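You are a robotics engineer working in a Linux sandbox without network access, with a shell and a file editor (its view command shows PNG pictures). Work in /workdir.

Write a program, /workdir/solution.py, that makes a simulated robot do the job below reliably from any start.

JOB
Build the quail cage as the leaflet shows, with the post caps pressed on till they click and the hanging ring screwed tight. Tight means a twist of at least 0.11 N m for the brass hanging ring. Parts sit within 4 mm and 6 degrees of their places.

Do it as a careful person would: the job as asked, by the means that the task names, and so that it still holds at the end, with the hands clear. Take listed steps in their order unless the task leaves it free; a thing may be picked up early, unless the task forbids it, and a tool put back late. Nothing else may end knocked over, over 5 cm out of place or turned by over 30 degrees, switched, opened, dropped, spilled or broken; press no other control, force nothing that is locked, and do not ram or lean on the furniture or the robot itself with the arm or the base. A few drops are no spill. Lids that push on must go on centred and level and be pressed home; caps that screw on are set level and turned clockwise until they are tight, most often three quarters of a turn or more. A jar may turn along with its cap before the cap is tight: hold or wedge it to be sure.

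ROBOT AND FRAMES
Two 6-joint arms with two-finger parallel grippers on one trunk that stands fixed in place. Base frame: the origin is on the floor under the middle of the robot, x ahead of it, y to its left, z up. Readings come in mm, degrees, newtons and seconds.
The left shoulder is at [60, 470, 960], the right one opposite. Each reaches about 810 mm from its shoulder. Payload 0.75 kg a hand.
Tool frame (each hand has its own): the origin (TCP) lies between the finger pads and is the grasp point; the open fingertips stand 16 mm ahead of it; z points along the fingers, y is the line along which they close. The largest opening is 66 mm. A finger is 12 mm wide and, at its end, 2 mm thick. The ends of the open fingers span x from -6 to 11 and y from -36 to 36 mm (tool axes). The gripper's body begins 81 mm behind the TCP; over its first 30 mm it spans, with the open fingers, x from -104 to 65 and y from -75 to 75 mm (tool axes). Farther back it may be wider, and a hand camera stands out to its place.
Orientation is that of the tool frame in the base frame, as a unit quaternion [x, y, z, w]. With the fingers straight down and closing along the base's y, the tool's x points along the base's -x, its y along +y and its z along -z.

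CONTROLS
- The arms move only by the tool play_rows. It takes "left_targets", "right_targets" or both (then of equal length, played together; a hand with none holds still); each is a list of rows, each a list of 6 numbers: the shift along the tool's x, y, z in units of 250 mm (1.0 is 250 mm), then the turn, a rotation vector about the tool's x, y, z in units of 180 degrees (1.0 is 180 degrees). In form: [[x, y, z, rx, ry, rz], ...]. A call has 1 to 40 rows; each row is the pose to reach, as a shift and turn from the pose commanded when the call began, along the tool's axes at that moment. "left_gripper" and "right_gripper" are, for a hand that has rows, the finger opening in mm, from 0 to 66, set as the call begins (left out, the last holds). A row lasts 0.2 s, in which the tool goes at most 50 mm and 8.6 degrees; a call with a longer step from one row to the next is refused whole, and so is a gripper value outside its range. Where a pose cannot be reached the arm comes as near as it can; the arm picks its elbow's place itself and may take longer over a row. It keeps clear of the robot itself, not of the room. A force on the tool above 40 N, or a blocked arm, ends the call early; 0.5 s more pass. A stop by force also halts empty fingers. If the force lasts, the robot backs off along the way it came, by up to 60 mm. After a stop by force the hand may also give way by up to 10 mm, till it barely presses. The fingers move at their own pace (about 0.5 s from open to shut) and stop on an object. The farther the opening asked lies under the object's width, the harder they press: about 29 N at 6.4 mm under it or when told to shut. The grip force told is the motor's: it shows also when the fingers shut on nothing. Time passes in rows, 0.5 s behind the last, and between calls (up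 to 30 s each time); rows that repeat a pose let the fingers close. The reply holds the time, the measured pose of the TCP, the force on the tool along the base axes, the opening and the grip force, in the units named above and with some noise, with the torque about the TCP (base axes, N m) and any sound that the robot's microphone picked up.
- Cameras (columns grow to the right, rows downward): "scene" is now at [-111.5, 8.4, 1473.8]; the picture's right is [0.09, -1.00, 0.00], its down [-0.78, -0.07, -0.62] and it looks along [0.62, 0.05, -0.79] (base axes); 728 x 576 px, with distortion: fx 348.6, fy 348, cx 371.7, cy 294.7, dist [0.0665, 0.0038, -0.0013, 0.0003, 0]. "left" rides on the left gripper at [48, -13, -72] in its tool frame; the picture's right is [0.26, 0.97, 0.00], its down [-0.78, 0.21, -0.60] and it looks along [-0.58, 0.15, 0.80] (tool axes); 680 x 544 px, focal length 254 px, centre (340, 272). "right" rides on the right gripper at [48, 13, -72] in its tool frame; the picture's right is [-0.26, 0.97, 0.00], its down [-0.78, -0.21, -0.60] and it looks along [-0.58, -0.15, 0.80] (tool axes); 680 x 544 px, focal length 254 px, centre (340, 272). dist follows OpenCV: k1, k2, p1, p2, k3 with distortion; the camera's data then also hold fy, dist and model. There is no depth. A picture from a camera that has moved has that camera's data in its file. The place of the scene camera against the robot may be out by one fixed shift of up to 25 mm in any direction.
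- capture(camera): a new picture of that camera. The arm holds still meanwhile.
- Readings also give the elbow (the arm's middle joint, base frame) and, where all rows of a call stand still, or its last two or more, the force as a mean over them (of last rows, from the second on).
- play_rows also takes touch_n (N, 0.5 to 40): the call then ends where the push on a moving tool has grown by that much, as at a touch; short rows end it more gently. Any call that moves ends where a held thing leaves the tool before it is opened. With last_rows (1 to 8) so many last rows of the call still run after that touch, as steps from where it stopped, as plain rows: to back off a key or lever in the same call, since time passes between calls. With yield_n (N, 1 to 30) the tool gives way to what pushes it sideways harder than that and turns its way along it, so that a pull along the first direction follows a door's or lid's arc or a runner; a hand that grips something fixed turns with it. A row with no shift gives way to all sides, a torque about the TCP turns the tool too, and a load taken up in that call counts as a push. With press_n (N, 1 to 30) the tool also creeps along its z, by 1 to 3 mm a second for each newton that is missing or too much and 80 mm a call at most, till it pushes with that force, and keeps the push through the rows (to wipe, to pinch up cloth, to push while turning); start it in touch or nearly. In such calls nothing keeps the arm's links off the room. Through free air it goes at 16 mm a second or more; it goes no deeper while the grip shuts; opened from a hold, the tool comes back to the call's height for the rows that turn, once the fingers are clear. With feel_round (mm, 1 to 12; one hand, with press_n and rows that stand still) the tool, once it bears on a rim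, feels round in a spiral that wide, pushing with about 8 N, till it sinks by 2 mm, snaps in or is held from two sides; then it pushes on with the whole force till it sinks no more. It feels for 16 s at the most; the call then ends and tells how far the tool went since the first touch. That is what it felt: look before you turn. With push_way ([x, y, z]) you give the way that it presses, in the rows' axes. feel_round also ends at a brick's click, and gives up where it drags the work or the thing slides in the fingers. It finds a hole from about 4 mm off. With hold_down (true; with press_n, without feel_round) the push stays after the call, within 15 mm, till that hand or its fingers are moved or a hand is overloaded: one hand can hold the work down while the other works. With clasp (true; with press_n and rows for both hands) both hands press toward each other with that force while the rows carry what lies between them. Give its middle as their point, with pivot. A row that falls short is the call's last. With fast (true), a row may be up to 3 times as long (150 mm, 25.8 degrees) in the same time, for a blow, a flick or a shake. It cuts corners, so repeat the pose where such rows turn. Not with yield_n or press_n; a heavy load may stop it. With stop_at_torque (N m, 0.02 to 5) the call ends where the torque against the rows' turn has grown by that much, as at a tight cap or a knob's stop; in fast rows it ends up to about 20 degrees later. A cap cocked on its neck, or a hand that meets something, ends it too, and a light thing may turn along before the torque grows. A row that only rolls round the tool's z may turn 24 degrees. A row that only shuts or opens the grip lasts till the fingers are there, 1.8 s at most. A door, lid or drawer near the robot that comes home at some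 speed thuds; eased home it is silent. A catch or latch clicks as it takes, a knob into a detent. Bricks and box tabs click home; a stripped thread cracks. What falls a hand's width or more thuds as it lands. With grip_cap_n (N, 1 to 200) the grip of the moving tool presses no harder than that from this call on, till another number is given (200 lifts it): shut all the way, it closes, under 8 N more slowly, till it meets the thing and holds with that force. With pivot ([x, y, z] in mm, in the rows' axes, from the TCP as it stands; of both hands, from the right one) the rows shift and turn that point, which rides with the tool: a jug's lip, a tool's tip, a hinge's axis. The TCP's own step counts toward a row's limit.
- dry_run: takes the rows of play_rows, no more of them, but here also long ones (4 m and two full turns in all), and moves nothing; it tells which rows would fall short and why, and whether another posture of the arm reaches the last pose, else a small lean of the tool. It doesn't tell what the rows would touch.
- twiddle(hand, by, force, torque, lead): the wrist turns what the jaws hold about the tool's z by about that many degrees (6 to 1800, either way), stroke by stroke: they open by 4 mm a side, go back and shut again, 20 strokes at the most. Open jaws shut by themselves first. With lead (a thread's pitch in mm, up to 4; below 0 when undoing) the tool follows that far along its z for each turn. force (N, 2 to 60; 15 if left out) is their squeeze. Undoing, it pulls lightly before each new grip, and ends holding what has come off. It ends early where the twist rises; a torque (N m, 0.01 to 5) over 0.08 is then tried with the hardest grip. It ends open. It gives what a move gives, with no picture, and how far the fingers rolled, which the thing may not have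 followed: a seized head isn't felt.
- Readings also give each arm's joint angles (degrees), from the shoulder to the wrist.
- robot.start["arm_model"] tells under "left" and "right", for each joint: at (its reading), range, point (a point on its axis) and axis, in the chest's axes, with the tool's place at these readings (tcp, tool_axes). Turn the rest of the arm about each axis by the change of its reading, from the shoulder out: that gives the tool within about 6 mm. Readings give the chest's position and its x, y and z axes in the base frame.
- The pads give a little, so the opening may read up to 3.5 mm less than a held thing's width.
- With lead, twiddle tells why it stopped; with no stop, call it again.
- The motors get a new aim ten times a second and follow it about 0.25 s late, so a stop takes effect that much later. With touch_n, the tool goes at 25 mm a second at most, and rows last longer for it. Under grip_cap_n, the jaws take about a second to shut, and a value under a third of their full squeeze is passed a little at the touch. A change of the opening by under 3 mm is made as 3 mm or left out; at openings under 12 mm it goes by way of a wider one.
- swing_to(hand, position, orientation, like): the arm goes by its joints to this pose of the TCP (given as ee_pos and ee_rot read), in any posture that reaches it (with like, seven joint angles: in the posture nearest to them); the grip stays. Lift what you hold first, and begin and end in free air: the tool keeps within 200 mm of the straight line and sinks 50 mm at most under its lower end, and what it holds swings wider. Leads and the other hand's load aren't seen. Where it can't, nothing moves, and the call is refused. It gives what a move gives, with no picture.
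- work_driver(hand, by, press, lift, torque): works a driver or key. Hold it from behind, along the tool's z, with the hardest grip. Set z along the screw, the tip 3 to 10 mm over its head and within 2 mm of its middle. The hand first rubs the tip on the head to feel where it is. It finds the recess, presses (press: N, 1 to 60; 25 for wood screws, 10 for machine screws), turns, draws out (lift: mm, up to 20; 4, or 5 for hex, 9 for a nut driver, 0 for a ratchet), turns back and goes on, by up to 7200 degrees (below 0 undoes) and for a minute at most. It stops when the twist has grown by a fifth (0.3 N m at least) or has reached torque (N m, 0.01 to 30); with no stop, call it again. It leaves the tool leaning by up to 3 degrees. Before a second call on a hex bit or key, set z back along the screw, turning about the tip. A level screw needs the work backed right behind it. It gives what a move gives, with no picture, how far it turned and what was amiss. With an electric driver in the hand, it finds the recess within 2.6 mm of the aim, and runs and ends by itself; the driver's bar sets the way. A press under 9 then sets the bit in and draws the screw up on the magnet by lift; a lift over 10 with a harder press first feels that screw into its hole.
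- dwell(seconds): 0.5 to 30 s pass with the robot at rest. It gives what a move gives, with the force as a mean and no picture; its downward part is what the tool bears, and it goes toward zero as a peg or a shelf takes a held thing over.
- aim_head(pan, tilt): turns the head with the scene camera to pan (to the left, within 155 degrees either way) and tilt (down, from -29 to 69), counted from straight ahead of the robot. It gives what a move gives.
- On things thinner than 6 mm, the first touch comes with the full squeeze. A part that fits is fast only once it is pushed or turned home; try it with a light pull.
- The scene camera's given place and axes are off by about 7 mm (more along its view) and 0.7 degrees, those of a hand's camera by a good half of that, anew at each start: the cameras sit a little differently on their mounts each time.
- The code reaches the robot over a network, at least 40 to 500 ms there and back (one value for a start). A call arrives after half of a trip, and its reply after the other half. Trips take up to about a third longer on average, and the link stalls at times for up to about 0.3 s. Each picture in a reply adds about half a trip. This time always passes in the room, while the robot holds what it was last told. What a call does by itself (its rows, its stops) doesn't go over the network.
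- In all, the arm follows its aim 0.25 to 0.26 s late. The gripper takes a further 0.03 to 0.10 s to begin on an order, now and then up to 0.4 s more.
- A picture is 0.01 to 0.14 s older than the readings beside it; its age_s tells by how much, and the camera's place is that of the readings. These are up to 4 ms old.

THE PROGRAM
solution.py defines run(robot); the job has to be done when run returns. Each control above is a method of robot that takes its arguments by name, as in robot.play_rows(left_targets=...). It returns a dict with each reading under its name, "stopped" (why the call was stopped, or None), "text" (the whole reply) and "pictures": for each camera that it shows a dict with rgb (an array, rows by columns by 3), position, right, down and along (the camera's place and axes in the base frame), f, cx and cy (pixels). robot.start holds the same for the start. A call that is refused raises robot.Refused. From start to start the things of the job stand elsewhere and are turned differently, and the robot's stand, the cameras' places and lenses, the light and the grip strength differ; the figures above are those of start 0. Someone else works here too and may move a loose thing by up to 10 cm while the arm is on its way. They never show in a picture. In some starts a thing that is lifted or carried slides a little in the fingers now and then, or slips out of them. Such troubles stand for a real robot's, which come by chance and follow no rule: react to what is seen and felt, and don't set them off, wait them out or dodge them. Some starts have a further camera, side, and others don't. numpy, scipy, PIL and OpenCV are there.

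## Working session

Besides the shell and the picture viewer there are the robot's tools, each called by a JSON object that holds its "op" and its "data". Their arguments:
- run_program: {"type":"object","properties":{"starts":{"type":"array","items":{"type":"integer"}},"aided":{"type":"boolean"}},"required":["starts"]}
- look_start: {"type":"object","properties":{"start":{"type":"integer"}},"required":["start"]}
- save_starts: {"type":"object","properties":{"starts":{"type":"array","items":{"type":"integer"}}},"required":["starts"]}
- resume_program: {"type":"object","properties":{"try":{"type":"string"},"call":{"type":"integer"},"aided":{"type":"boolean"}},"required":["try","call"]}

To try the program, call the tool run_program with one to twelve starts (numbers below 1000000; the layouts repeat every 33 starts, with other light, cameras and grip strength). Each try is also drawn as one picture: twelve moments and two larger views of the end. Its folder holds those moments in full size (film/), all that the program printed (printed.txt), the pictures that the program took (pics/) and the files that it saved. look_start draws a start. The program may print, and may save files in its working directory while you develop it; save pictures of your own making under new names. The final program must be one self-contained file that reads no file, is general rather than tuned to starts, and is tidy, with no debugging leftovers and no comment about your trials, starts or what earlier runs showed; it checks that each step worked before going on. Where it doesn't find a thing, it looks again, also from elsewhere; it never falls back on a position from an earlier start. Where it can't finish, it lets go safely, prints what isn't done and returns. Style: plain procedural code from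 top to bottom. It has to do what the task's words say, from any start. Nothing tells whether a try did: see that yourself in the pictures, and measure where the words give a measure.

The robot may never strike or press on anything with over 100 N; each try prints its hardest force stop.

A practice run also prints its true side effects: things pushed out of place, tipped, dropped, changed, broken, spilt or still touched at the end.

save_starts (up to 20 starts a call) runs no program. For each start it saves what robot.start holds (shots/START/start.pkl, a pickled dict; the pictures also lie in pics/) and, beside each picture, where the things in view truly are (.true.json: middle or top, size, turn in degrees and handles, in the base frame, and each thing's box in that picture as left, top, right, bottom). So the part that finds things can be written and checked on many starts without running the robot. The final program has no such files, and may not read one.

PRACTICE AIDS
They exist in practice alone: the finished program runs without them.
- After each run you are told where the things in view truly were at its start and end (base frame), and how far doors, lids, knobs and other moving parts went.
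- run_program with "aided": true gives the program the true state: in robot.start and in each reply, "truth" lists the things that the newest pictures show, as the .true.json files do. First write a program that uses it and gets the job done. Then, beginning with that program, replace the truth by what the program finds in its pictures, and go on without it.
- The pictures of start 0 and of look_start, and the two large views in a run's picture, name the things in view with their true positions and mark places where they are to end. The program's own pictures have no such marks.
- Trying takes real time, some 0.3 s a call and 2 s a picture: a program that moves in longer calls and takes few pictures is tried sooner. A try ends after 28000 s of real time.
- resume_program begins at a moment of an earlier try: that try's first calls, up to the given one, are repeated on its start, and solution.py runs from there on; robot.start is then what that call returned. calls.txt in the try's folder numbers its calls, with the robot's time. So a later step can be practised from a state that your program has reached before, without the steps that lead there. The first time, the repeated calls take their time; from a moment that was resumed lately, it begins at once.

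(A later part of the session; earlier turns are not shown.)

```bash
cd /workdir; cat src/g_handle.py
```

```text
# ---------------------------------------------------------------- planning grasps

ROUND = range(0, 360, 15)
BACK = 45.0  # the length of the straight approach


def grasps_at(points, yaws, tilts, best_tilt, width, depth=9.0, rolls=(0, 180), cost=0.0, lean=0.0, pad=PAD_X):
    """Grasps: tool poses in a part's frame, with their costs. The pads meet the points depth ahead of the TCP.
    A grasp may be taken with a lean about the part's x; the part then swings into line with the pads."""
    return [SimpleNamespace(pose=pose(point, R) @ pose([-pad, 0, -depth]), point=point, width=width,
                            taken=pose(point, turn([lean, 0, 0]) @ R) @ pose([-pad, 0, -depth]),
                            wide=min(width + 18, 66), ajar=min(width + 13, 66),
                            cost=cost + abs(tilt - best_tilt) / 60 + abs(point[0]) / 40 + abs(lean) / 12)
            for point in np.array(points, float) for yaw in yaws for tilt in tilts
            for R in [pointing(yaw, tilt, roll) for roll in rolls]]


def make_grasps():
    grasps = {name: grasps_at([(0, 0, 24)], ROUND, (0, 12, 24, 36, 48), 0, 2 * r) for name, r in CUP_RADIUS.items()}
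    grasps["post"] = [grasp for below, cost in ((34, 0), (22, 0.2)) for grasp in grasps_at(
        [(0, 0, POST_TOP - below)], range(0, 360, 90), range(0, 100, 10), 20, 22, 6, cost=cost)]
    for grasp in grasps["post"]:
        grasp.cost += 0.5 * (grasp.pose[2, 0] > 0.2)  # from above, the camera does not see the post's foot
    for name, h in PANEL_HEIGHT.items():
        grasps[name] = [grasp for depth, cost in ((-2, 0), (11, 0.3)) for lean in (0, -6, 6, -12, 12)
                        for grasp in grasps_at([(x, 0, h - 6) for x in (0, -16, 16, -32, 32)], (0, 180),
                                               range(0, 70, 10), 0, 6, depth, cost=cost, lean=lean)]
    grasps["roof"] = grasps_at([(0, 0, 61)], ROUND, range(0, 90, 10), 0, 25, 6)
    grasps["cap"] = (grasps_at([(0, 0, 12)], ROUND, range(0, 141, 8), 48, 20.5, 11)
                     + grasps_at([(0, 0, 15.5)], ROUND, [90], 90, 31.5, 10, (90, 270), 1.5))
    grasps["ring"] = (grasps_at([(0, 0, EYE_MIDDLE)], (90, 270), range(54, 141, 6), 64, 2 * (EYE + WIRE), 12)
                      + grasps_at([(0, 0, 7)], (90, 270), range(60, 141, 10), 105, 2 * BARREL[0], 10, cost=0.3)
                      + grasps_at([(0, 0, 9)], (0, 180), (0,), 0, 2 * BARREL[0], 10, (0,), pad=0.7))
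    grasps["presser"] = grasps_at([(0, 0, 25.5)], ROUND, range(0, 36, 6), -10, 12.5, 16)
    return grasps


def awkwardness(hand, tool, rise, on_tool, world, open_world=None):
    """The cost of working at a tool pose, coming along the fingers and leaving upward or the reverse."""
    poses = [tool, lifted(tool, rise), tool @ pose([0, 0, -BACK]), tool @ pose([0, 0, -15]), lifted(tool, rise / 2)]
    postures, gap = [], 25.0
    for M in poses:
        postures.append(reach(hand, M))
        if postures[-1] is None or np.abs(postures[-1] - postures[0]).max() > 75:
            return np.inf
    for k, q in enumerate(postures):
        gap = min(gap, room(hand, q, on_tool, world if k in (1, 4) or open_world is None else open_world))
        if gap < 1.0:
            return np.inf
    return max(map(strain, postures)) + max(1 - gap / 10, 0)


def drop_for(hand, grasp, job, seat, world):
    """The cost of bringing a part in this grasp to a seat, and the least height over it to let go at."""
    tool, on_tool = seat @ grasp.pose, hand_balls(hand, grasp.ajar)
    q, options = reach(hand, lifted(tool, job.hover)), [(np.inf, 0)]
    for drop in job.drops if q is not None else ():
        if drop / 30 < min(options)[0]:
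            options.append((awkwardness(hand, lifted(tool, drop), job.hover - drop, on_tool, world) + drop / 30, drop))
    return (*min(options), q)


def seat_for(hand, grasp, job, world, start, memory):
    """The cheapest seat for a part that is brought from the posture start: cost, the seat's number, and the
    height to let go at. For screwing, the wrist is best wound back."""
    options = [(np.inf, 0, 0)]
    for k, seat in enumerate(job.seats()):
        key = hand, grasp.ajar, np.rint(seat @ grasp.pose * [20, 20, 20, 0.5]).astype(int).tobytes()
        if key not in memory:
            memory[key] = drop_for(hand, grasp, job, seat, world)
        cost, drop, q = memory[key]
        if cost < np.inf:
            way = (SENSE[hand] * q[5] + 171) / 100 if job.fasten is screw_on else np.abs(q - start).sum() / 1200
            options.append((cost + way, k, drop))
    return min(options)


def ways_to_take(job, M):
    """The hands and grasps, cheapest first, that may take a part lying at the pose M, judged by reach alone."""
    options = []
    for grasp in filter(job.suits, W.grasps[kind(job.name)]):
        tool = M @ grasp.taken
        if abs(tool[2, 1]) < 0.4 and tool[2, 2] < 0.02:
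            cost, postures = grasp.cost + 3 * abs(tool[2, 1]), [(hand, reach(hand, tool)) for hand in HANDS]
            options += [(cost + strain(q), cost, hand, grasp, q) for hand, q in postures if q is not None]
    return sorted(options, key=lambda option: option[0])


def rise_of(name):
    """How far a part is lifted straight up to come free."""
    return 45 if name in PANELS else 35


def plan(job):
    """The best hand and grasp for taking a part to one of the job's seats, or None."""
    name, best, memory = job.name, None, {}
    M, world, open_world = where(name), solids(without=name), solids()
    for least, cost, hand, grasp, q in ways_to_take(job, M):
        if best and least > best.cost - 0.25:
            break
        cost += awkwardness(hand, M @ grasp.taken, rise_of(name), hand_balls(hand, grasp.wide), world,
                            world if name in CAPS + ["ring"] else open_world)
        if cost < (best.cost if best else np.inf):
            placing, seat, drop = seat_for(hand, grasp, job, world, q, memory)
            if cost + placing < (best.cost if best else np.inf):
                best = SimpleNamespace(cost=cost + placing, hand=hand, grasp=grasp, seat=seat, drop=drop)
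    return best


# ---------------------------------------------------------------- taking and setting down

def landmarks():
    return [name for name in ["floor", *W.placed] if known(name) and name in ["floor", "roof", *WELLS, *POSTS]]


def shaken(share):
    """Allows for the cage sliding on the table, and for its posts and roof shifting in their play."""
    for name in landmarks():
        if name == "floor":
            loosen(name, share * np.array([2, 2, 0, 0, 0, 1]))
        elif name not in WELLS:
            loosen(name, share * np.array([0.1, 0.1, 0.1, 0.7, 0.7, 0.5] if name in POSTS else [1, 1, 0.3, 0.1, 0.1, 0.4]))


def spot(name, cameras, spread):
    """Looks at a part and the cage. Tells whether the part was seen."""
    loosen(name, spread)
    shaken(0.15)
    names = list(dict.fromkeys([*landmarks(), name]))
    return found(look(cameras, names, [body for body in names if body in ("floor", name)])[name])


def note_rest(name, parent, M):
    """Remembers a pose at which a part may be found if it gets lost."""
    W.rests[name] = [(parent, inv(where(parent)) @ M)] + W.rests.get(name, [])[:1]


def lose(name):
    """Forgets where a part is, and looks for it in the last pictures."""
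    note_rest(name, W.bodies[name].parent, where(name))
    W.hints, W.bodies[name].present = [where(name)[:3, 3]], False
    W.hints += discover(W.pics[-1], [name])


def take(name, hand, grasp):
    """Closes the fingers, which stand open before the part, on it."""
    arm = W.arm[hand]
    for distance in (BACK, 22):
        if distance < BACK:
            slide(hand, where(name) @ grasp.taken @ pose([0, 0, -distance]))
        loose = W.bodies[name].parent is None
        if not spot(name, [hand], NUDGE if loose else NUDGE / 2) and loose:
            lose(name)
            raise Trouble(f"the {name} is not where it was")
    tool = where(name) @ grasp.taken
    settle(hand, tool @ pose([0, 0, -16]), TIPS, 1.5, 2)
    slide(hand, tool, 0.2)
    settle(hand, tool, TIPS, 0.9, 3)
    set_fingers(hand, 0)
    if not max(grasp.width - 5, 2) < arm.opening < grasp.width + 4:
        lose(name)
        raise Trouble(f"the fingers missed the {name}")
    note_rest(name, W.bodies[name].parent, where(name))
    local = inv(where(hand)) @ where(name)
    point, across = carry(local, grasp.point), local[:3, :3] @ grasp.pose[:3, 1]
    R = turn(np.degrees(cross(across, np.array([0, 1.0, 0])))) @ local[:3, :3]
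    arm.held, arm.grasp = name, grasp
    put(name, hand, pose(point * [1, 0, 1] - R @ grasp.point, R), [1, 0.4, 1, 1, 1.5, 1])


def grasp_in(hand):
    """The grasp as the hand has it now."""
    return SimpleNamespace(pose=inv(where(W.arm[hand].held)) @ where(hand), ajar=W.arm[hand].grasp.ajar)


def post_observer(hand, job, grasp, number, drop, afresh=False):
    """Takes the other hand to where it will see the part go in."""
    seat = job.seats()[number]
    poses = [lifted(seat, job.entry + 7), lifted(seat, job.hover), lifted(seat, drop), where(job.name)]
    tools = [M @ grasp.pose for M in poses]
    postures = [backward(hand, tool) for tool in tools + [tools[2] @ pose([0, 0, -BACK])]]
    busy = [arm_balls(hand, q, hand_balls(hand, grasp.ajar)) for q in postures if q is not None]
    keys = carry(lifted(seat, job.entry), job.keys)
    subjects = {mate: subject_at(keys[[norm(keys - where(mate)[:3, 3], axis=1).argmin()]], where(mate),
                                 [1.5, 1.5, 1, 0.5, 0.5, 0.7]) for mate in job.mates}
    subjects[job.name] = subject_at(keys, tools[0], [1.5, 1.5, 1.5, 0.5, 2.5, 0.5])
    watch(OTHER[hand], subjects, busy or [other_balls(OTHER[hand])], {job.name: poses[0]}, afresh)


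def check_grip(hand):
    if W.arm[hand].opening < 2:
        raise Trouble(f"the {W.arm[hand].held} has slipped out")


def fetch(job, choice):
    name, hand, grasp = job.name, choice.hand, choice.grasp
    tool = where(name) @ grasp.taken
    make_way(hand, [tool, tool @ pose([0, 0, -BACK]), lifted(tool, rise_of(name))])
    travel(hand, reach(hand, tool @ pose([0, 0, -BACK])), grasp.wide)
    if job.mates:
        post_observer(hand, job, grasp, choice.seat, choice.drop)
    take(name, hand, grasp)
    slide(hand, lifted(where(hand), rise_of(name)), 0.2, free=False)


def tool_for(hand, seat):
    """The tool pose that has the held part at the seat."""
    return seat @ grasp_in(hand).pose


def height_over(name, seat):
    return where(name)[2, 3] - seat[2, 3]


def lower(hand, job, seat, end):
    """Lowers the held part in steps to the height end over its seat. Returns the height at which it came to rest."""
    height = min(height_over(job.name, seat), job.entry + 5)
    for _ in range(24):
        rest = height_over(job.name, seat)
        if rest < end + 0.8 or rest - height > (job.push if rest < job.entry - 3 else 5):
            break
        step = 20 if rest < job.entry - 10 and rest - height < 3 else 3.5
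        height = max(height - step, min(height - 2.5, end + 1))
        slide(hand, tool_for(hand, lifted(seat, height)), 0.2, free=height > job.entry + 1)
    return height_over(job.name, seat)


def sight(hand, job, number, drop, afresh):
    """Looks at the held part and its mates, from further sides until the other hand's camera has seen them."""
    for count in range(3 if job.mates else 1):
        check_grip(hand)
        if job.mates and (afresh or count):
            post_observer(hand, job, grasp_in(hand), number, drop, afresh=True)
        spot(job.name, [OTHER[hand], hand] if job.mates else [hand], SLIP * 0.7)
        seen = sum(found(best_share(mate), 0.4) for mate in job.mates)
        if job.mates and found(W.shares[OTHER[hand]][job.name]) and 2 * seen >= len(job.mates):
            return


def carry_over(hand, job):
    """Carries the held part to above the best seat. Returns the seat's number and the height to let go at."""
    check_grip(hand)
    spot(job.name, [hand], SLIP)
    world = solids(without=job.name)
    cost, number, drop = seat_for(hand, grasp_in(hand), job, world, angles(hand), {})
    if cost == np.inf:
        cost, number, drop = seat_for(hand, W.arm[hand].grasp, job, world, angles(hand), {})
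    goal = reach(hand, tool_for(hand, lifted(job.seats()[number], job.hover))) if cost < np.inf else None
    if goal is None:
        raise Trouble(f"the {job.name} cannot be brought to its place")
    tool = tool_for(hand, lifted(job.seats()[number], drop))
    make_way(hand, [forward(hand, goal), tool, tool @ pose([0, 0, -BACK])])
    travel(hand, goal)
    return number, drop


def set_down(hand, job):
    """Carries the held part to a seat and lowers it in. What has gone in deep is never pulled out again, as the
    cage would come along. Returns the seat's number."""
    name = job.name
    number, drop = carry_over(hand, job)
    note_rest(name, job.base, job.seats()[number])
    sight(hand, job, number, drop, False)
    for count in range(6):
        rest = height_over(name, job.seats()[number])
        if job.mates and rest > job.entry:
            slide(hand, tool_for(hand, lifted(job.seats()[number], job.entry + 7)))
        if job.mates:
            sight(hand, job, number, drop, count in (2, 4))
        seat, keys = job.seats()[number], carry(inv(grasp_in(hand).pose), job.keys)
        cost, least, _ = drop_for(hand, grasp_in(hand), job, seat, solids(without=name))
        drop = least if cost < np.inf else drop
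        if rest > job.entry:
            settle(hand, tool_for(hand, lifted(seat, job.entry + 5)), keys, 0.8 if job.mates else 2, 4)
        rest = lower(hand, job, seat, drop)
        deep = rest < job.entry - 14
        if job.fasten(hand, job, seat) if job.fasten else rest < drop + 3 or deep and (rest < 60 or count > 1):
            return number
        slide(hand, tool_for(hand, lifted(seat, rest + 1 if deep else job.entry + 12)), 0.2, free=False)
        shaken(1)
        loosen(name, 1.5 * SLIP)
    raise Trouble(f"the {name} does not go into its place")


def let_go(hand, job, seat):
    """Opens the fingers, draws them back and looks whether the part has stayed."""
    arm, name = W.arm[hand], job.name
    set_fingers(hand, max(arm.grasp.ajar, arm.opening + 8))
    arm.held = None
    put(name, job.base, inv(where(job.base)) @ seat, job.play)
    slide(hand, where(hand) @ pose([0, 0, -BACK]), free=arm.anchored)
    if not arm.anchored:
        anchor(hand)
    shaken(1 if job.mates else 0)
    if not spot(name, [OTHER[hand], hand] if job.mates else [hand], np.multiply(job.play, 0.5)):
        lose(name)
        hunt([name], W.hints)


def misfit(job):
    """How far (mm) the part is off the nearest of its seats: to the side, and in height."""
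    points = np.vstack([job.keys, job.keys[0] + 30 * UP])
    misses = [np.abs(carry(where(job.name), points) - carry(seat, points)) for seat in job.seats()]
    miss = min(misses, key=np.sum)
    return norm(miss[:, :2], axis=1).max(), miss[:, 2].max()


def bring(job, choice):
    """Takes a part and sets it down on one of the job's seats."""
    if not holder(job.name):
        fetch(job, choice)
    hand = holder(job.name)
    number = set_down(hand, job)
    let_go(hand, job, job.seats()[number])


def push_home(job):
    """Takes hold of a part that has stuck on its way in, and pushes it on."""
    seats, top = job.seats(), where(job.name)
    seat = min(seats, key=lambda M: norm(turn_of(M[:3, :3] @ top[:3, :3].T)))
    rest = height_over(job.name, seat)
    choice = plan(SimpleNamespace(**{**vars(job), "seats": lambda: [seat], "hover": rest + 1,
                                     "drops": [drop for drop in job.drops if drop < rest - 3]}))
    if choice:
        hand, tool = choice.hand, top @ choice.grasp.taken @ pose([0, 0, -BACK])
        make_way(hand, [tool, top @ choice.grasp.taken, seat @ choice.grasp.pose])
        travel(hand, reach(hand, tool), choice.grasp.wide)
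        take(job.name, hand, choice.grasp)
        lower(hand, job, seat, choice.drop - 3)
        let_go(hand, job, seat)


def sits(job):
    """Whether a part is in its seat. If it has only gone in part of the way, it is pushed home first."""
    if holder(job.name) or not job.mates:
        return False
    for allowed in (3.5, 6):
        aside, height = misfit(job)
        if aside < 6 and allowed < height < job.entry - 2 and not job.fasten:
            push_home(job)
    aside, height = misfit(job)
    return job.name in W.fastened if job.fasten else aside < 6 and height < max(7, job.entry - 14)


def deliver(name, stages):
    """Does the first of the jobs that stages() gives. The later ones lay the part so that earlier ones can be done."""
    allowed = 9
    for _ in range(5):
        hunt([name], W.hints)
        jobs = stages()
        if sits(jobs[0]):
            return
        for rank, job in enumerate(jobs[:allowed]):
            choice = None if holder(name) else plan(job)
            if choice or holder(name) and job.suits(W.arm[holder(name)].grasp) and rank == W.rank:
                break
        else:
            break
        W.rank, allowed = rank, max(rank, 1)
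        bring(job, choice)
        if rank == 0 and not job.mates:
            return
    raise Trouble(f"no grasp brings the {name} to its place")
```

```bash
cd /workdir; cat src/h_job.py
```

```text
# ---------------------------------------------------------------- making room

def new_job(name, seats, entry, base="floor", mates=(), keys=((0, 0, 0),), hover=None, drops=(0,),
            play=(0.5, 0.5, 1, 0.5, 0.5, 1), suits=bool, push=5, fasten=None):
    """A part and where it is to go. seats() gives the poses that will do; entry is the height over the seat at
    which it meets its mates, with its points keys; it is carried in at the height hover and may be let go at the
    heights drops; play is how much it may then lie off its seat on the body base. suits(grasp) sifts the grasps,
    push is how far the arm may be driven beyond a part that sticks, and fasten(hand, job, seat) fixes it once it
    has been lowered."""
    return SimpleNamespace(name=name, seats=seats, entry=entry, base=base, mates=list(mates), keys=np.array(keys, float),
                           hover=hover or entry + 18, drops=drops, play=play, suits=suits, push=push, fasten=fasten)


def spun(M, yaws):
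    return [M @ flat(0, 0, 0, yaw) for yaw in yaws]


def building_place():
    """Where both arms reach round the cage: between the racks, at the front edge of the table. The gate goes in
    with the left arm, so on the right half of the table the cage is turned with its front towards that arm."""
    racks, yaw = where("racks"), yaw_of(where("floor"))
    y = np.clip(90.0, racks[1, 3] - 35, racks[1, 3] + 60)
    yaws = [yaw + wrap(square - yaw) for square in ((180, 270) if y < 70 else (0, 90, 180, 270))]
    return flat(racks[0, 3] + 338, y, TABLE + FLOOR, min(yaws, key=lambda square: abs(square - yaw)))


def floor_way():
    """Poses of the floor from where it lies to the building place. It is turned in the middle of the lane."""
    floor, racks = where("floor"), where("racks")
    stops, twist = [floor, W.site], abs(wrap(yaw_of(W.site) - yaw_of(floor)))
    if twist > 8:
        square = yaw_of(floor) - wrap(yaw_of(floor) - yaw_of(W.site), 90)
        ahead = [(480, square), (385, square)] if abs(wrap(square - yaw_of(W.site))) > 1 else [(450, square)]
        ahead = [(x, yaw) for x, yaw in ahead if floor[0, 3] > racks[0, 3] + x + 20]
        if not ahead or abs(wrap(square - yaw_of(W.site))) > 1:
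            ahead.append((385, yaw_of(W.site)))
        stops[1:1] = [flat(racks[0, 3] + x, racks[1, 3] + 14, TABLE + FLOOR, yaw) for x, yaw in ahead]
    way = [floor]
    for a, b in zip(stops, stops[1:]):
        count = int(norm((b - a)[:3, 3]) / 22 + abs(wrap(yaw_of(b) - yaw_of(a))) / 7) + 1
        way += [between(a, b, k / count) for k in range(1, count + 1)]
    return way


def off_the_floor(point, poses):
    """Least distance of a point from the floor at these poses."""
    return min(norm(np.maximum(np.abs(carry(inv(M), point)[:2]) - 105, 0)) for M in poses)


def free_spots(name, hand, near, wanted):
    """A few wanted places on the table with room for the hand, the nearest to the point near first."""
    world, chosen = solids(without=name), []
    spots = carry(where("racks"), [(x, y, 0) for x in range(280, 600, 20) for y in range(-560, 590, 20)])
    spots[:, 2] = TABLE
    needed = np.array([(x, y, 16, 15) for x, y, _ in 34 * spokes(10)]
                      + [(0, 0, 21, 20), (0, 0, 56, 55), (0, 0, 110, 70), (0, 0, 170, 85)])
    for place in sorted(filter(wanted, spots), key=lambda place: norm(place - near)):
        if len(chosen) < 5 and all(norm(place - other) > 45 for other in chosen):
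            if gaps(world, needed + [*place, 0]).min() > 0:
                chosen.append(place)
    return chosen


def distance_from(hand, point):
    return norm((point - SHOULDER[hand])[:2])


def own_side(hand, point, least=90):
    """Whether a point lies beside the cage on the side of this hand."""
    return SENSE[hand] * (W.site[1, 3] - point[1]) > 105 + least and distance_from(hand, point) < 620


def by_the_head(grasp):
    return grasp.pose[2, 2] < -0.5


def handy(name, hand, poses, suits):
    """Those poses of a part at which the hand can take it up well, in a grasp that suits."""
    world, job, costs = solids(without=name), SimpleNamespace(name=name, suits=suits), []
    for M in poses:
        grasps = [grasp for _, _, side, grasp, _ in ways_to_take(job, M) if side == hand]
        costs.append(min((awkwardness(hand, M @ grasp.taken, 35, hand_balls(hand, grasp.wide), world)
                          for grasp in grasps[:8:2]), default=np.inf))
    return [M for M, cost in zip(poses, costs) if cost <= min(costs) + 0.45]


def from_above(grasp):
    return grasp.pose[2, 2] < -0.99


def lay_job(name, hand, near, wanted, suits):
    """Puts a small part on a free spot, so that the hand can take it again in a grasp that suits."""
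    rest = pose()
    if name not in WELLS and suits is not from_above:
        rests = spun(LYING[kind(name)], (0, 180) if name == "ring" else ROUND)
        rest = max(rests, key=lambda M: M[2, :2] @ where(name)[2, :2])
    seats = [flat(*place, yaw) @ rest for place in free_spots(name, hand, near, wanted) for yaw in range(0, 360, 30)]
    return new_job(name, cache(lambda: seats if name in WELLS else handy(name, hand, seats, suits)), 0.0, base=None,
                   hover=35, play=(2, 2, 0.2, 0.2, 0.2, 5))


def side_job(name, hand, suits=by_the_head):
    """Lays a small part on the hand's side, out of the way of the floor."""
    way, least = floor_way(), 240 if name in WELLS else 380
    return lay_job(name, hand, where(name)[:3, 3] * [0.5, 1, 1] + [150, 0, 0], suits=suits, wanted=lambda place: (
        own_side(hand, place, 45 if name in WELLS else 90) and least < distance_from(hand, place) < 570
        and off_the_floor(place, way) > 50))


def middle_job(name, hand):
    """Lays a small part where the hand can take it over from the other one."""
    return lay_job(name, hand, np.array([300, 0, TABLE]), lambda place: distance_from(hand, place) < 650, bool)


def nearer_hand(name):
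    return min(HANDS, key=lambda hand: distance_from(hand, where(name)[:3, 3]))


def in_the_way(name):
    point = middle_ball(name, where(name))[0, :3]
    return (off_the_floor(point, floor_way()[1:]) < min(off_the_floor(point, [where("floor")]) - 3, breadth(name) / 2 + 14)
            or off_the_floor(point, [W.site]) < (50 if name in WELLS else 75))


def clear_away(name, hand=None):
    """Takes a small part out of the floor's way, or to the side of a given hand. One that no hand can get at
    is left for later."""
    hunt([name], W.hints)
    if holder(name) or in_the_way(name) or hand and not own_side(hand, where(name)[:3, 3], 50):
        hands = [hand] if hand else sorted(HANDS, key=lambda side: side != nearer_hand(name))

        def stages():
            jobs = [side_job(name, side) for side in hands]
            seats = [seat for job in jobs for seat in job.seats()]
            jobs[0].seats = lambda: seats
            return [jobs[0], middle_job(name, hands[0])]

        if holder(name) or any(map(plan, stages())):
            deliver(name, stages)


def pinch_floor(way):
    """The hand and grasp on the wood between two wells that take the floor farthest along its way."""
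    world, options, wells = solids(without="floor"), [], np.array(list(WELLS.values()))
    for a, b in zip(wells, np.roll(wells, 1, axis=0)):
        across, width = unit((b - a) * [1, 1, 0]), norm((b - a)[:2]) - a[2] - b[2]
        point, yaw = a * [1, 1, 0] + across * (a[2] + width / 2) - 9 * UP, np.degrees(np.arctan2(*across[1::-1]))
        for grasp in grasps_at([point], (yaw - 90, yaw + 90), range(0, 50, 8), 0, width, 16):
            for hand in HANDS:
                costs, on_tool = [], hand_balls(hand, grasp.wide)
                for M in way:
                    cost = awkwardness(hand, M @ grasp.pose, 10, on_tool, world)
                    if cost == np.inf:
                        break
                    costs.append(cost)
                if len(costs) > 1:
                    options.append((grasp.cost + max(costs) - 4 * len(costs) / len(way), hand, grasp))
    if not options:
        raise Trouble("no grasp moves the floor")
    return min(options, key=lambda option: option[0])[1:]


def floor_is_placed():
    return norm((where("floor") - W.site)[:2, 3]) < 7 and abs(wrap(yaw_of(where("floor")) - yaw_of(W.site))) < 4


def pull_floor(hand, grasp):
    """Draws the pinched floor along its way in short legs, as long as the pinch and the reach allow."""
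    world, on_tool = solids(without="floor"), hand_balls(hand, grasp.wide)
    for _ in range(12):
        hold = inv(where("floor")) @ where(hand)
        slip = yaw_of(hold @ inv(grasp.pose))
        if floor_is_placed() or abs(slip) > 12:
            return
        hold = pose([*hold[:2, 3], grasp.pose[2, 3] - 1.5], turn([0, 0, slip]) @ grasp.pose[:3, :3])
        tools = [M @ hold for M in floor_way()[1:4]]
        costs = [awkwardness(hand, tool, 10, on_tool, world) for tool in tools] + [np.inf]
        tools = tools[:costs.index(np.inf)]
        if not tools:
            return
        drive(hand, [backward(hand, tool) for tool in tools], 0.25, free=False)
        moved = where(hand) @ inv(hold)
        put("floor", None, flat(*moved[:2, 3], TABLE + FLOOR, yaw_of(moved)), [2, 2, 0.2, 0, 0, 3])
        if not spot("floor", [hand], NUDGE * [1, 1, 0, 0, 0, 1.5]):
            return


def draw_floor():
    """Pinches the wood between two wells and draws the floor to the building place."""
    for _ in range(7):
        hunt(["floor"], W.hints)
        if floor_is_placed():
            return
        hand, grasp = pinch_floor(floor_way())
        make_way(hand, [M @ grasp.pose for M in floor_way()])
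        travel(hand, reach(hand, where("floor") @ grasp.pose @ pose([0, 0, -BACK])), grasp.wide)
        if spot("floor", [hand], NUDGE):
            settle(hand, where("floor") @ grasp.pose @ pose([0, 0, -16]), TIPS, 1.5, 3)
            slide(hand, where("floor") @ grasp.pose, 0.2)
            set_fingers(hand, 0)
            if abs(W.arm[hand].opening - grasp.width) < 7:
                pull_floor(hand, grasp)
            set_fingers(hand, grasp.ajar)
            slide(hand, where(hand) @ pose([0, 0, -BACK]))
        if not spot("floor", [hand], 2 * NUDGE):
            lose("floor")
    raise Trouble("the floor does not come to the building place")


# ---------------------------------------------------------------- the steps of the leaflet

CATCH = 3.0  # a cap that is not pressed rests this high over its place
STROKE_END = 160.0
TIGHT = 0.17  # N m, with a margin over the twist that the ring needs


def cup_job(name):
    x, y, _ = WELLS[name]
    return new_job(name, lambda: spun(where("floor") @ pose([x, y, -WELL_DEPTH]), ROUND), WELL_DEPTH,
                   mates=["floor"], hover=WELL_DEPTH + 36)


def post_job(name, corner):
    return new_job(name, lambda: spun(where("floor") @ pose(CORNER * QUARTERS[corner]), range(0, 360, 90)), TENON,
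                   mates=["floor"], keys=[(0, 0, -TENON)], hover=TENON + 32, play=(0.3, 0.3, 1, 1, 1, 1.5), push=14)


def panel_job(name, corners, rest=0.0):
    posts = [W.post_at[corner] for corner in corners]

    def seats():
        a, b = (carry(where(post), [0, 0, POST_TOP]) for post in posts)
        yaw = np.degrees(np.arctan2(*(b - a)[1::-1]))
        return spun(flat(*(a + b)[:2] / 2, where("floor")[2, 3] + rest, yaw), (0, 180))

    return new_job(name, seats, POST_TOP - rest, mates=posts, keys=[(-78, 0, 0), (78, 0, 0)],
                   hover=PEG_TOP - rest + 12, drops=range(0, 70, 8), play=(0.7, 0.7, 2, 0.7, 0.3, 0.5), push=8)


def roof_job():
    posts = [W.post_at[corner] for corner in range(4)]

    def seats():
        floor = where("floor")
        pegs = carry(inv(floor), [carry(where(post), [0, 0, PEG_TOP]) for post in posts])
        twist = np.degrees(np.mean([cross(corner, peg)[2] for corner, peg in zip(QUARTERS, pegs)]) / (2 * CORNER))
        return spun(floor @ flat(*pegs.mean(0)[:2], POST_TOP, twist), range(0, 360, 90))

    return new_job("roof", seats, PEG_TOP - POST_TOP, mates=posts, keys=CORNER * np.array(QUARTERS),
                   play=(0.7, 0.7, 1, 0.3, 0.3, 0.4))


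def place(job):
    deliver(job.name, lambda: [job])
    W.placed.append(job.name)


def corner_point(corner):
    return carry(where("floor"), CORNER * QUARTERS[corner])


def place_post():
    """Puts the nearest post into the free socket that is hardest to reach."""
    name = next(post for post in POSTS if post not in W.placed)
    free = [corner for corner in range(4) if corner not in W.post_at]
    corner = max(free, key=lambda k: distance_from("right", corner_point(k)))
    place(post_job(name, corner))
    W.post_at[corner] = name


SIDES = {"left": (1, 2), "back": (0, 1), "right": (3, 0), "front": (2, 3)}


def place_wall(side):
    """Slides a wall in. The wall that is farthest off in its rack is kept for the side that suits it best."""
    walls = [name for name in PANELS[2:] if name not in W.placed]
    if len(walls) > 1 and not any(map(holder, walls)):
        sides = list(SIDES)[list(SIDES).index(side):3]
        plans = [plan(panel_job(walls[-1], SIDES[other])) for other in sides]
        if np.argmin([choice.cost if choice else np.inf for choice in plans]) == 0:
            walls.reverse()
    place(panel_job(max(walls, key=lambda wall: holder(wall) is not None), SIDES[side]))


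def cap_job(name, corner):
    """Sets a cap on its peg, as far as it goes without force."""
    post, rest = W.post_at[corner], POST_TOP + ROOF_PLATE + CATCH
    return new_job(name, lambda: spun(pose(carry(where(post), [0, 0, rest])), ROUND), PEG_TOP - rest, base=post,
                   mates=[post], hover=PEG_TOP - rest + 21, play=(0.5, 0.5, 1.5, 1, 1, 1), suits=by_the_head)


def presser(name):
    """The hand and grasp that best set the nearly shut fingertips on the cone of a cap."""
    world, options = solids(without=name), []
    for grasp in W.grasps["presser"]:
        tool = pose(where(name)[:3, 3]) @ grasp.pose
        for hand in HANDS:
            q = reach(hand, lifted(tool, 25))
            if q is not None:
                options.append((3 * grasp.cost + strain(q) + np.abs(q - angles(hand)).sum() / 600, hand, grasp, tool))
    for _, hand, grasp, tool in sorted(options, key=lambda option: option[0])[:60]:
        if awkwardness(hand, tool, 25, hand_balls(hand, grasp.width), world) < 1.5:
            return hand, grasp
    raise Trouble(f"no hand gets over the {name}")


def press_cap(name):
    """Presses on a cap, harder and harder, until it clicks."""
    hand, grasp = presser(name)
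    tool = pose(where(name)[:3, 3]) @ grasp.pose
    make_way(hand, [tool, lifted(tool, 25)])
    travel(hand, reach(hand, lifted(tool, 25)), grasp.width)
    spot(name, [OTHER[hand], hand], NUDGE / 4)
    tool = pose(where(name)[:3, 3]) @ grasp.pose
    settle(hand, lifted(tool, 8), TIPS, 0.8, 4)
    slide(hand, tool, 0.2, free=False)
    for force in range(6, 44, 6):
        if W.clicks or not press(hand, tool, force) or W.reply[hand + "_force"][2] > 33:
            break
    slide(hand, lifted(tool, 25), 0.2, free=False)
    if not W.arm[hand].anchored:
        anchor(hand)
    shaken(1)
    if not spot(name, [OTHER[hand], hand], [0.3, 0.3, 2, 0.5, 0.5, 0]):
        lose(name)


def cap_costs(corner):
    """For each hand, how awkward it is to put a cap on at this corner."""
    job, world = cap_job(CAPS[0], corner), solids()
    grasps = grasps_at([(0, 0, 12)], [0], [48], 48, 20.5, 11)
    return {hand: min(9, *(drop_for(hand, grasp, job, seat, world)[0] for grasp in grasps for seat in job.seats()))
            for hand in HANDS}


def place_cap():
    """Puts the handiest cap on the bare peg that most needs one of the hands."""
    costs = {corner: cap_costs(corner) for corner in range(4) if corner not in W.capped}
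    corner = max(costs, key=lambda k: abs(costs[k]["left"] - costs[k]["right"]))
    caps = [cap for cap in CAPS if cap not in W.placed]
    hunt(caps, W.hints)

    def trouble(cap):
        if holder(cap) or W.bodies[cap].parent == W.post_at[corner]:
            return -1
        choice = plan(cap_job(cap, corner))
        return choice.cost if choice else 10 + min(
            costs[corner][hand] + distance_from(hand, where(cap)[:3, 3]) / 100 for hand in HANDS)

    name = min(caps, key=trouble)
    hand = min(HANDS, key=lambda side: costs[corner][side] + distance_from(side, where(name)[:3, 3]) / 100)
    for _ in range(3):
        deliver(name, lambda: [cap_job(name, corner), side_job(name, hand), middle_job(name, hand)])
        if W.clicks:
            break
        press_cap(name)
    if not W.clicks:
        print(f"Not done: the {name} was pressed on, but no click was heard")
    W.placed.append(name)
    W.capped.append(corner)
    W.clicks = 0


def roll_to(hand, angle, step, **options):
    """Rolls the tool about its own axis alone; angle is the wrist's, counted clockwise from above."""
    aim = W.arm[hand].aim
    last = np.r_[aim[:5], SENSE[hand] * angle]
    count = int(abs(last[5] - aim[5]) / step) + 1
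    return play(hand, [aim + (last - aim) * k / count for k in range(1, count + 1)] + [last], at_once=40, **options)


def wrist_angle(hand):
    return SENSE[hand] * W.arm[hand].q[5]


def twist_stops(hand):
    """Turns the held ring up to the end of the stroke. True if it resists there twice within a small turn."""
    stops = []
    while len(stops) < 6 and not roll_to(hand, STROKE_END, 5 if not stops else 4, stop_at_torque=TIGHT):
        if "torque" not in W.reply["stopped"]:
            raise Trouble("the hand is overloaded at the ring")
        if stops and wrist_angle(hand) - stops[-1] < 15:
            return True
        stops.append(wrist_angle(hand))
    return False


def screw_on(hand, job, seat):
    """Turns a ring that has found its stud clockwise, half a turn a stroke, until it is tight."""
    arm, rest = W.arm[hand], height_over("ring", seat)
    if rest > job.entry - 3:
        return False
    make_way(hand, spun(where(hand), range(0, 360, 45)))
    slide(hand, tool_for(hand, lifted(seat, max(rest, 2) - 3)), 0.2, free=False)
    for _ in range(14):
        if twist_stops(hand):
            W.fastened.append("ring")
            return True
        set_fingers(hand, 52)
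        roll_to(hand, STROKE_END - 180, 8)
        set_fingers(hand, 0)
        check_grip(hand)
    return False


def ring_job(hand):
    """Where the arm cannot stand straight over the stud, the ring is set on leaning as little as it can."""
    def stud(lean):
        top = carry(where("roof"), KNOB_TOP * UP)
        return pose(top, turn(lean * unit(cross(UP, SHOULDER[hand] - top))))

    entry = STUD_TOP - KNOB_TOP
    upside_down = pose([0, 0, 19], pointing(0, 0))
    lean = next((lean for lean in np.arange(0, 6, 0.5)
                 if reach(hand, lifted(stud(lean), entry + 15) @ upside_down) is not None), 6)
    return new_job("ring", lambda: spun(stud(lean), ROUND), entry, base="roof", mates=["roof"], hover=entry + 12,
                   play=(0.5, 0.5, 2, 1, 1, 5), push=4, fasten=screw_on, suits=from_above)


def place_ring():
    """Stands the ring on the table, takes it from above and screws it on."""
    hand = nearer_hand("roof")
    deliver("ring", lambda: [ring_job(hand), side_job("ring", hand, from_above), side_job("ring", hand),
                             middle_job("ring", hand)])
    W.placed.append("ring")
```

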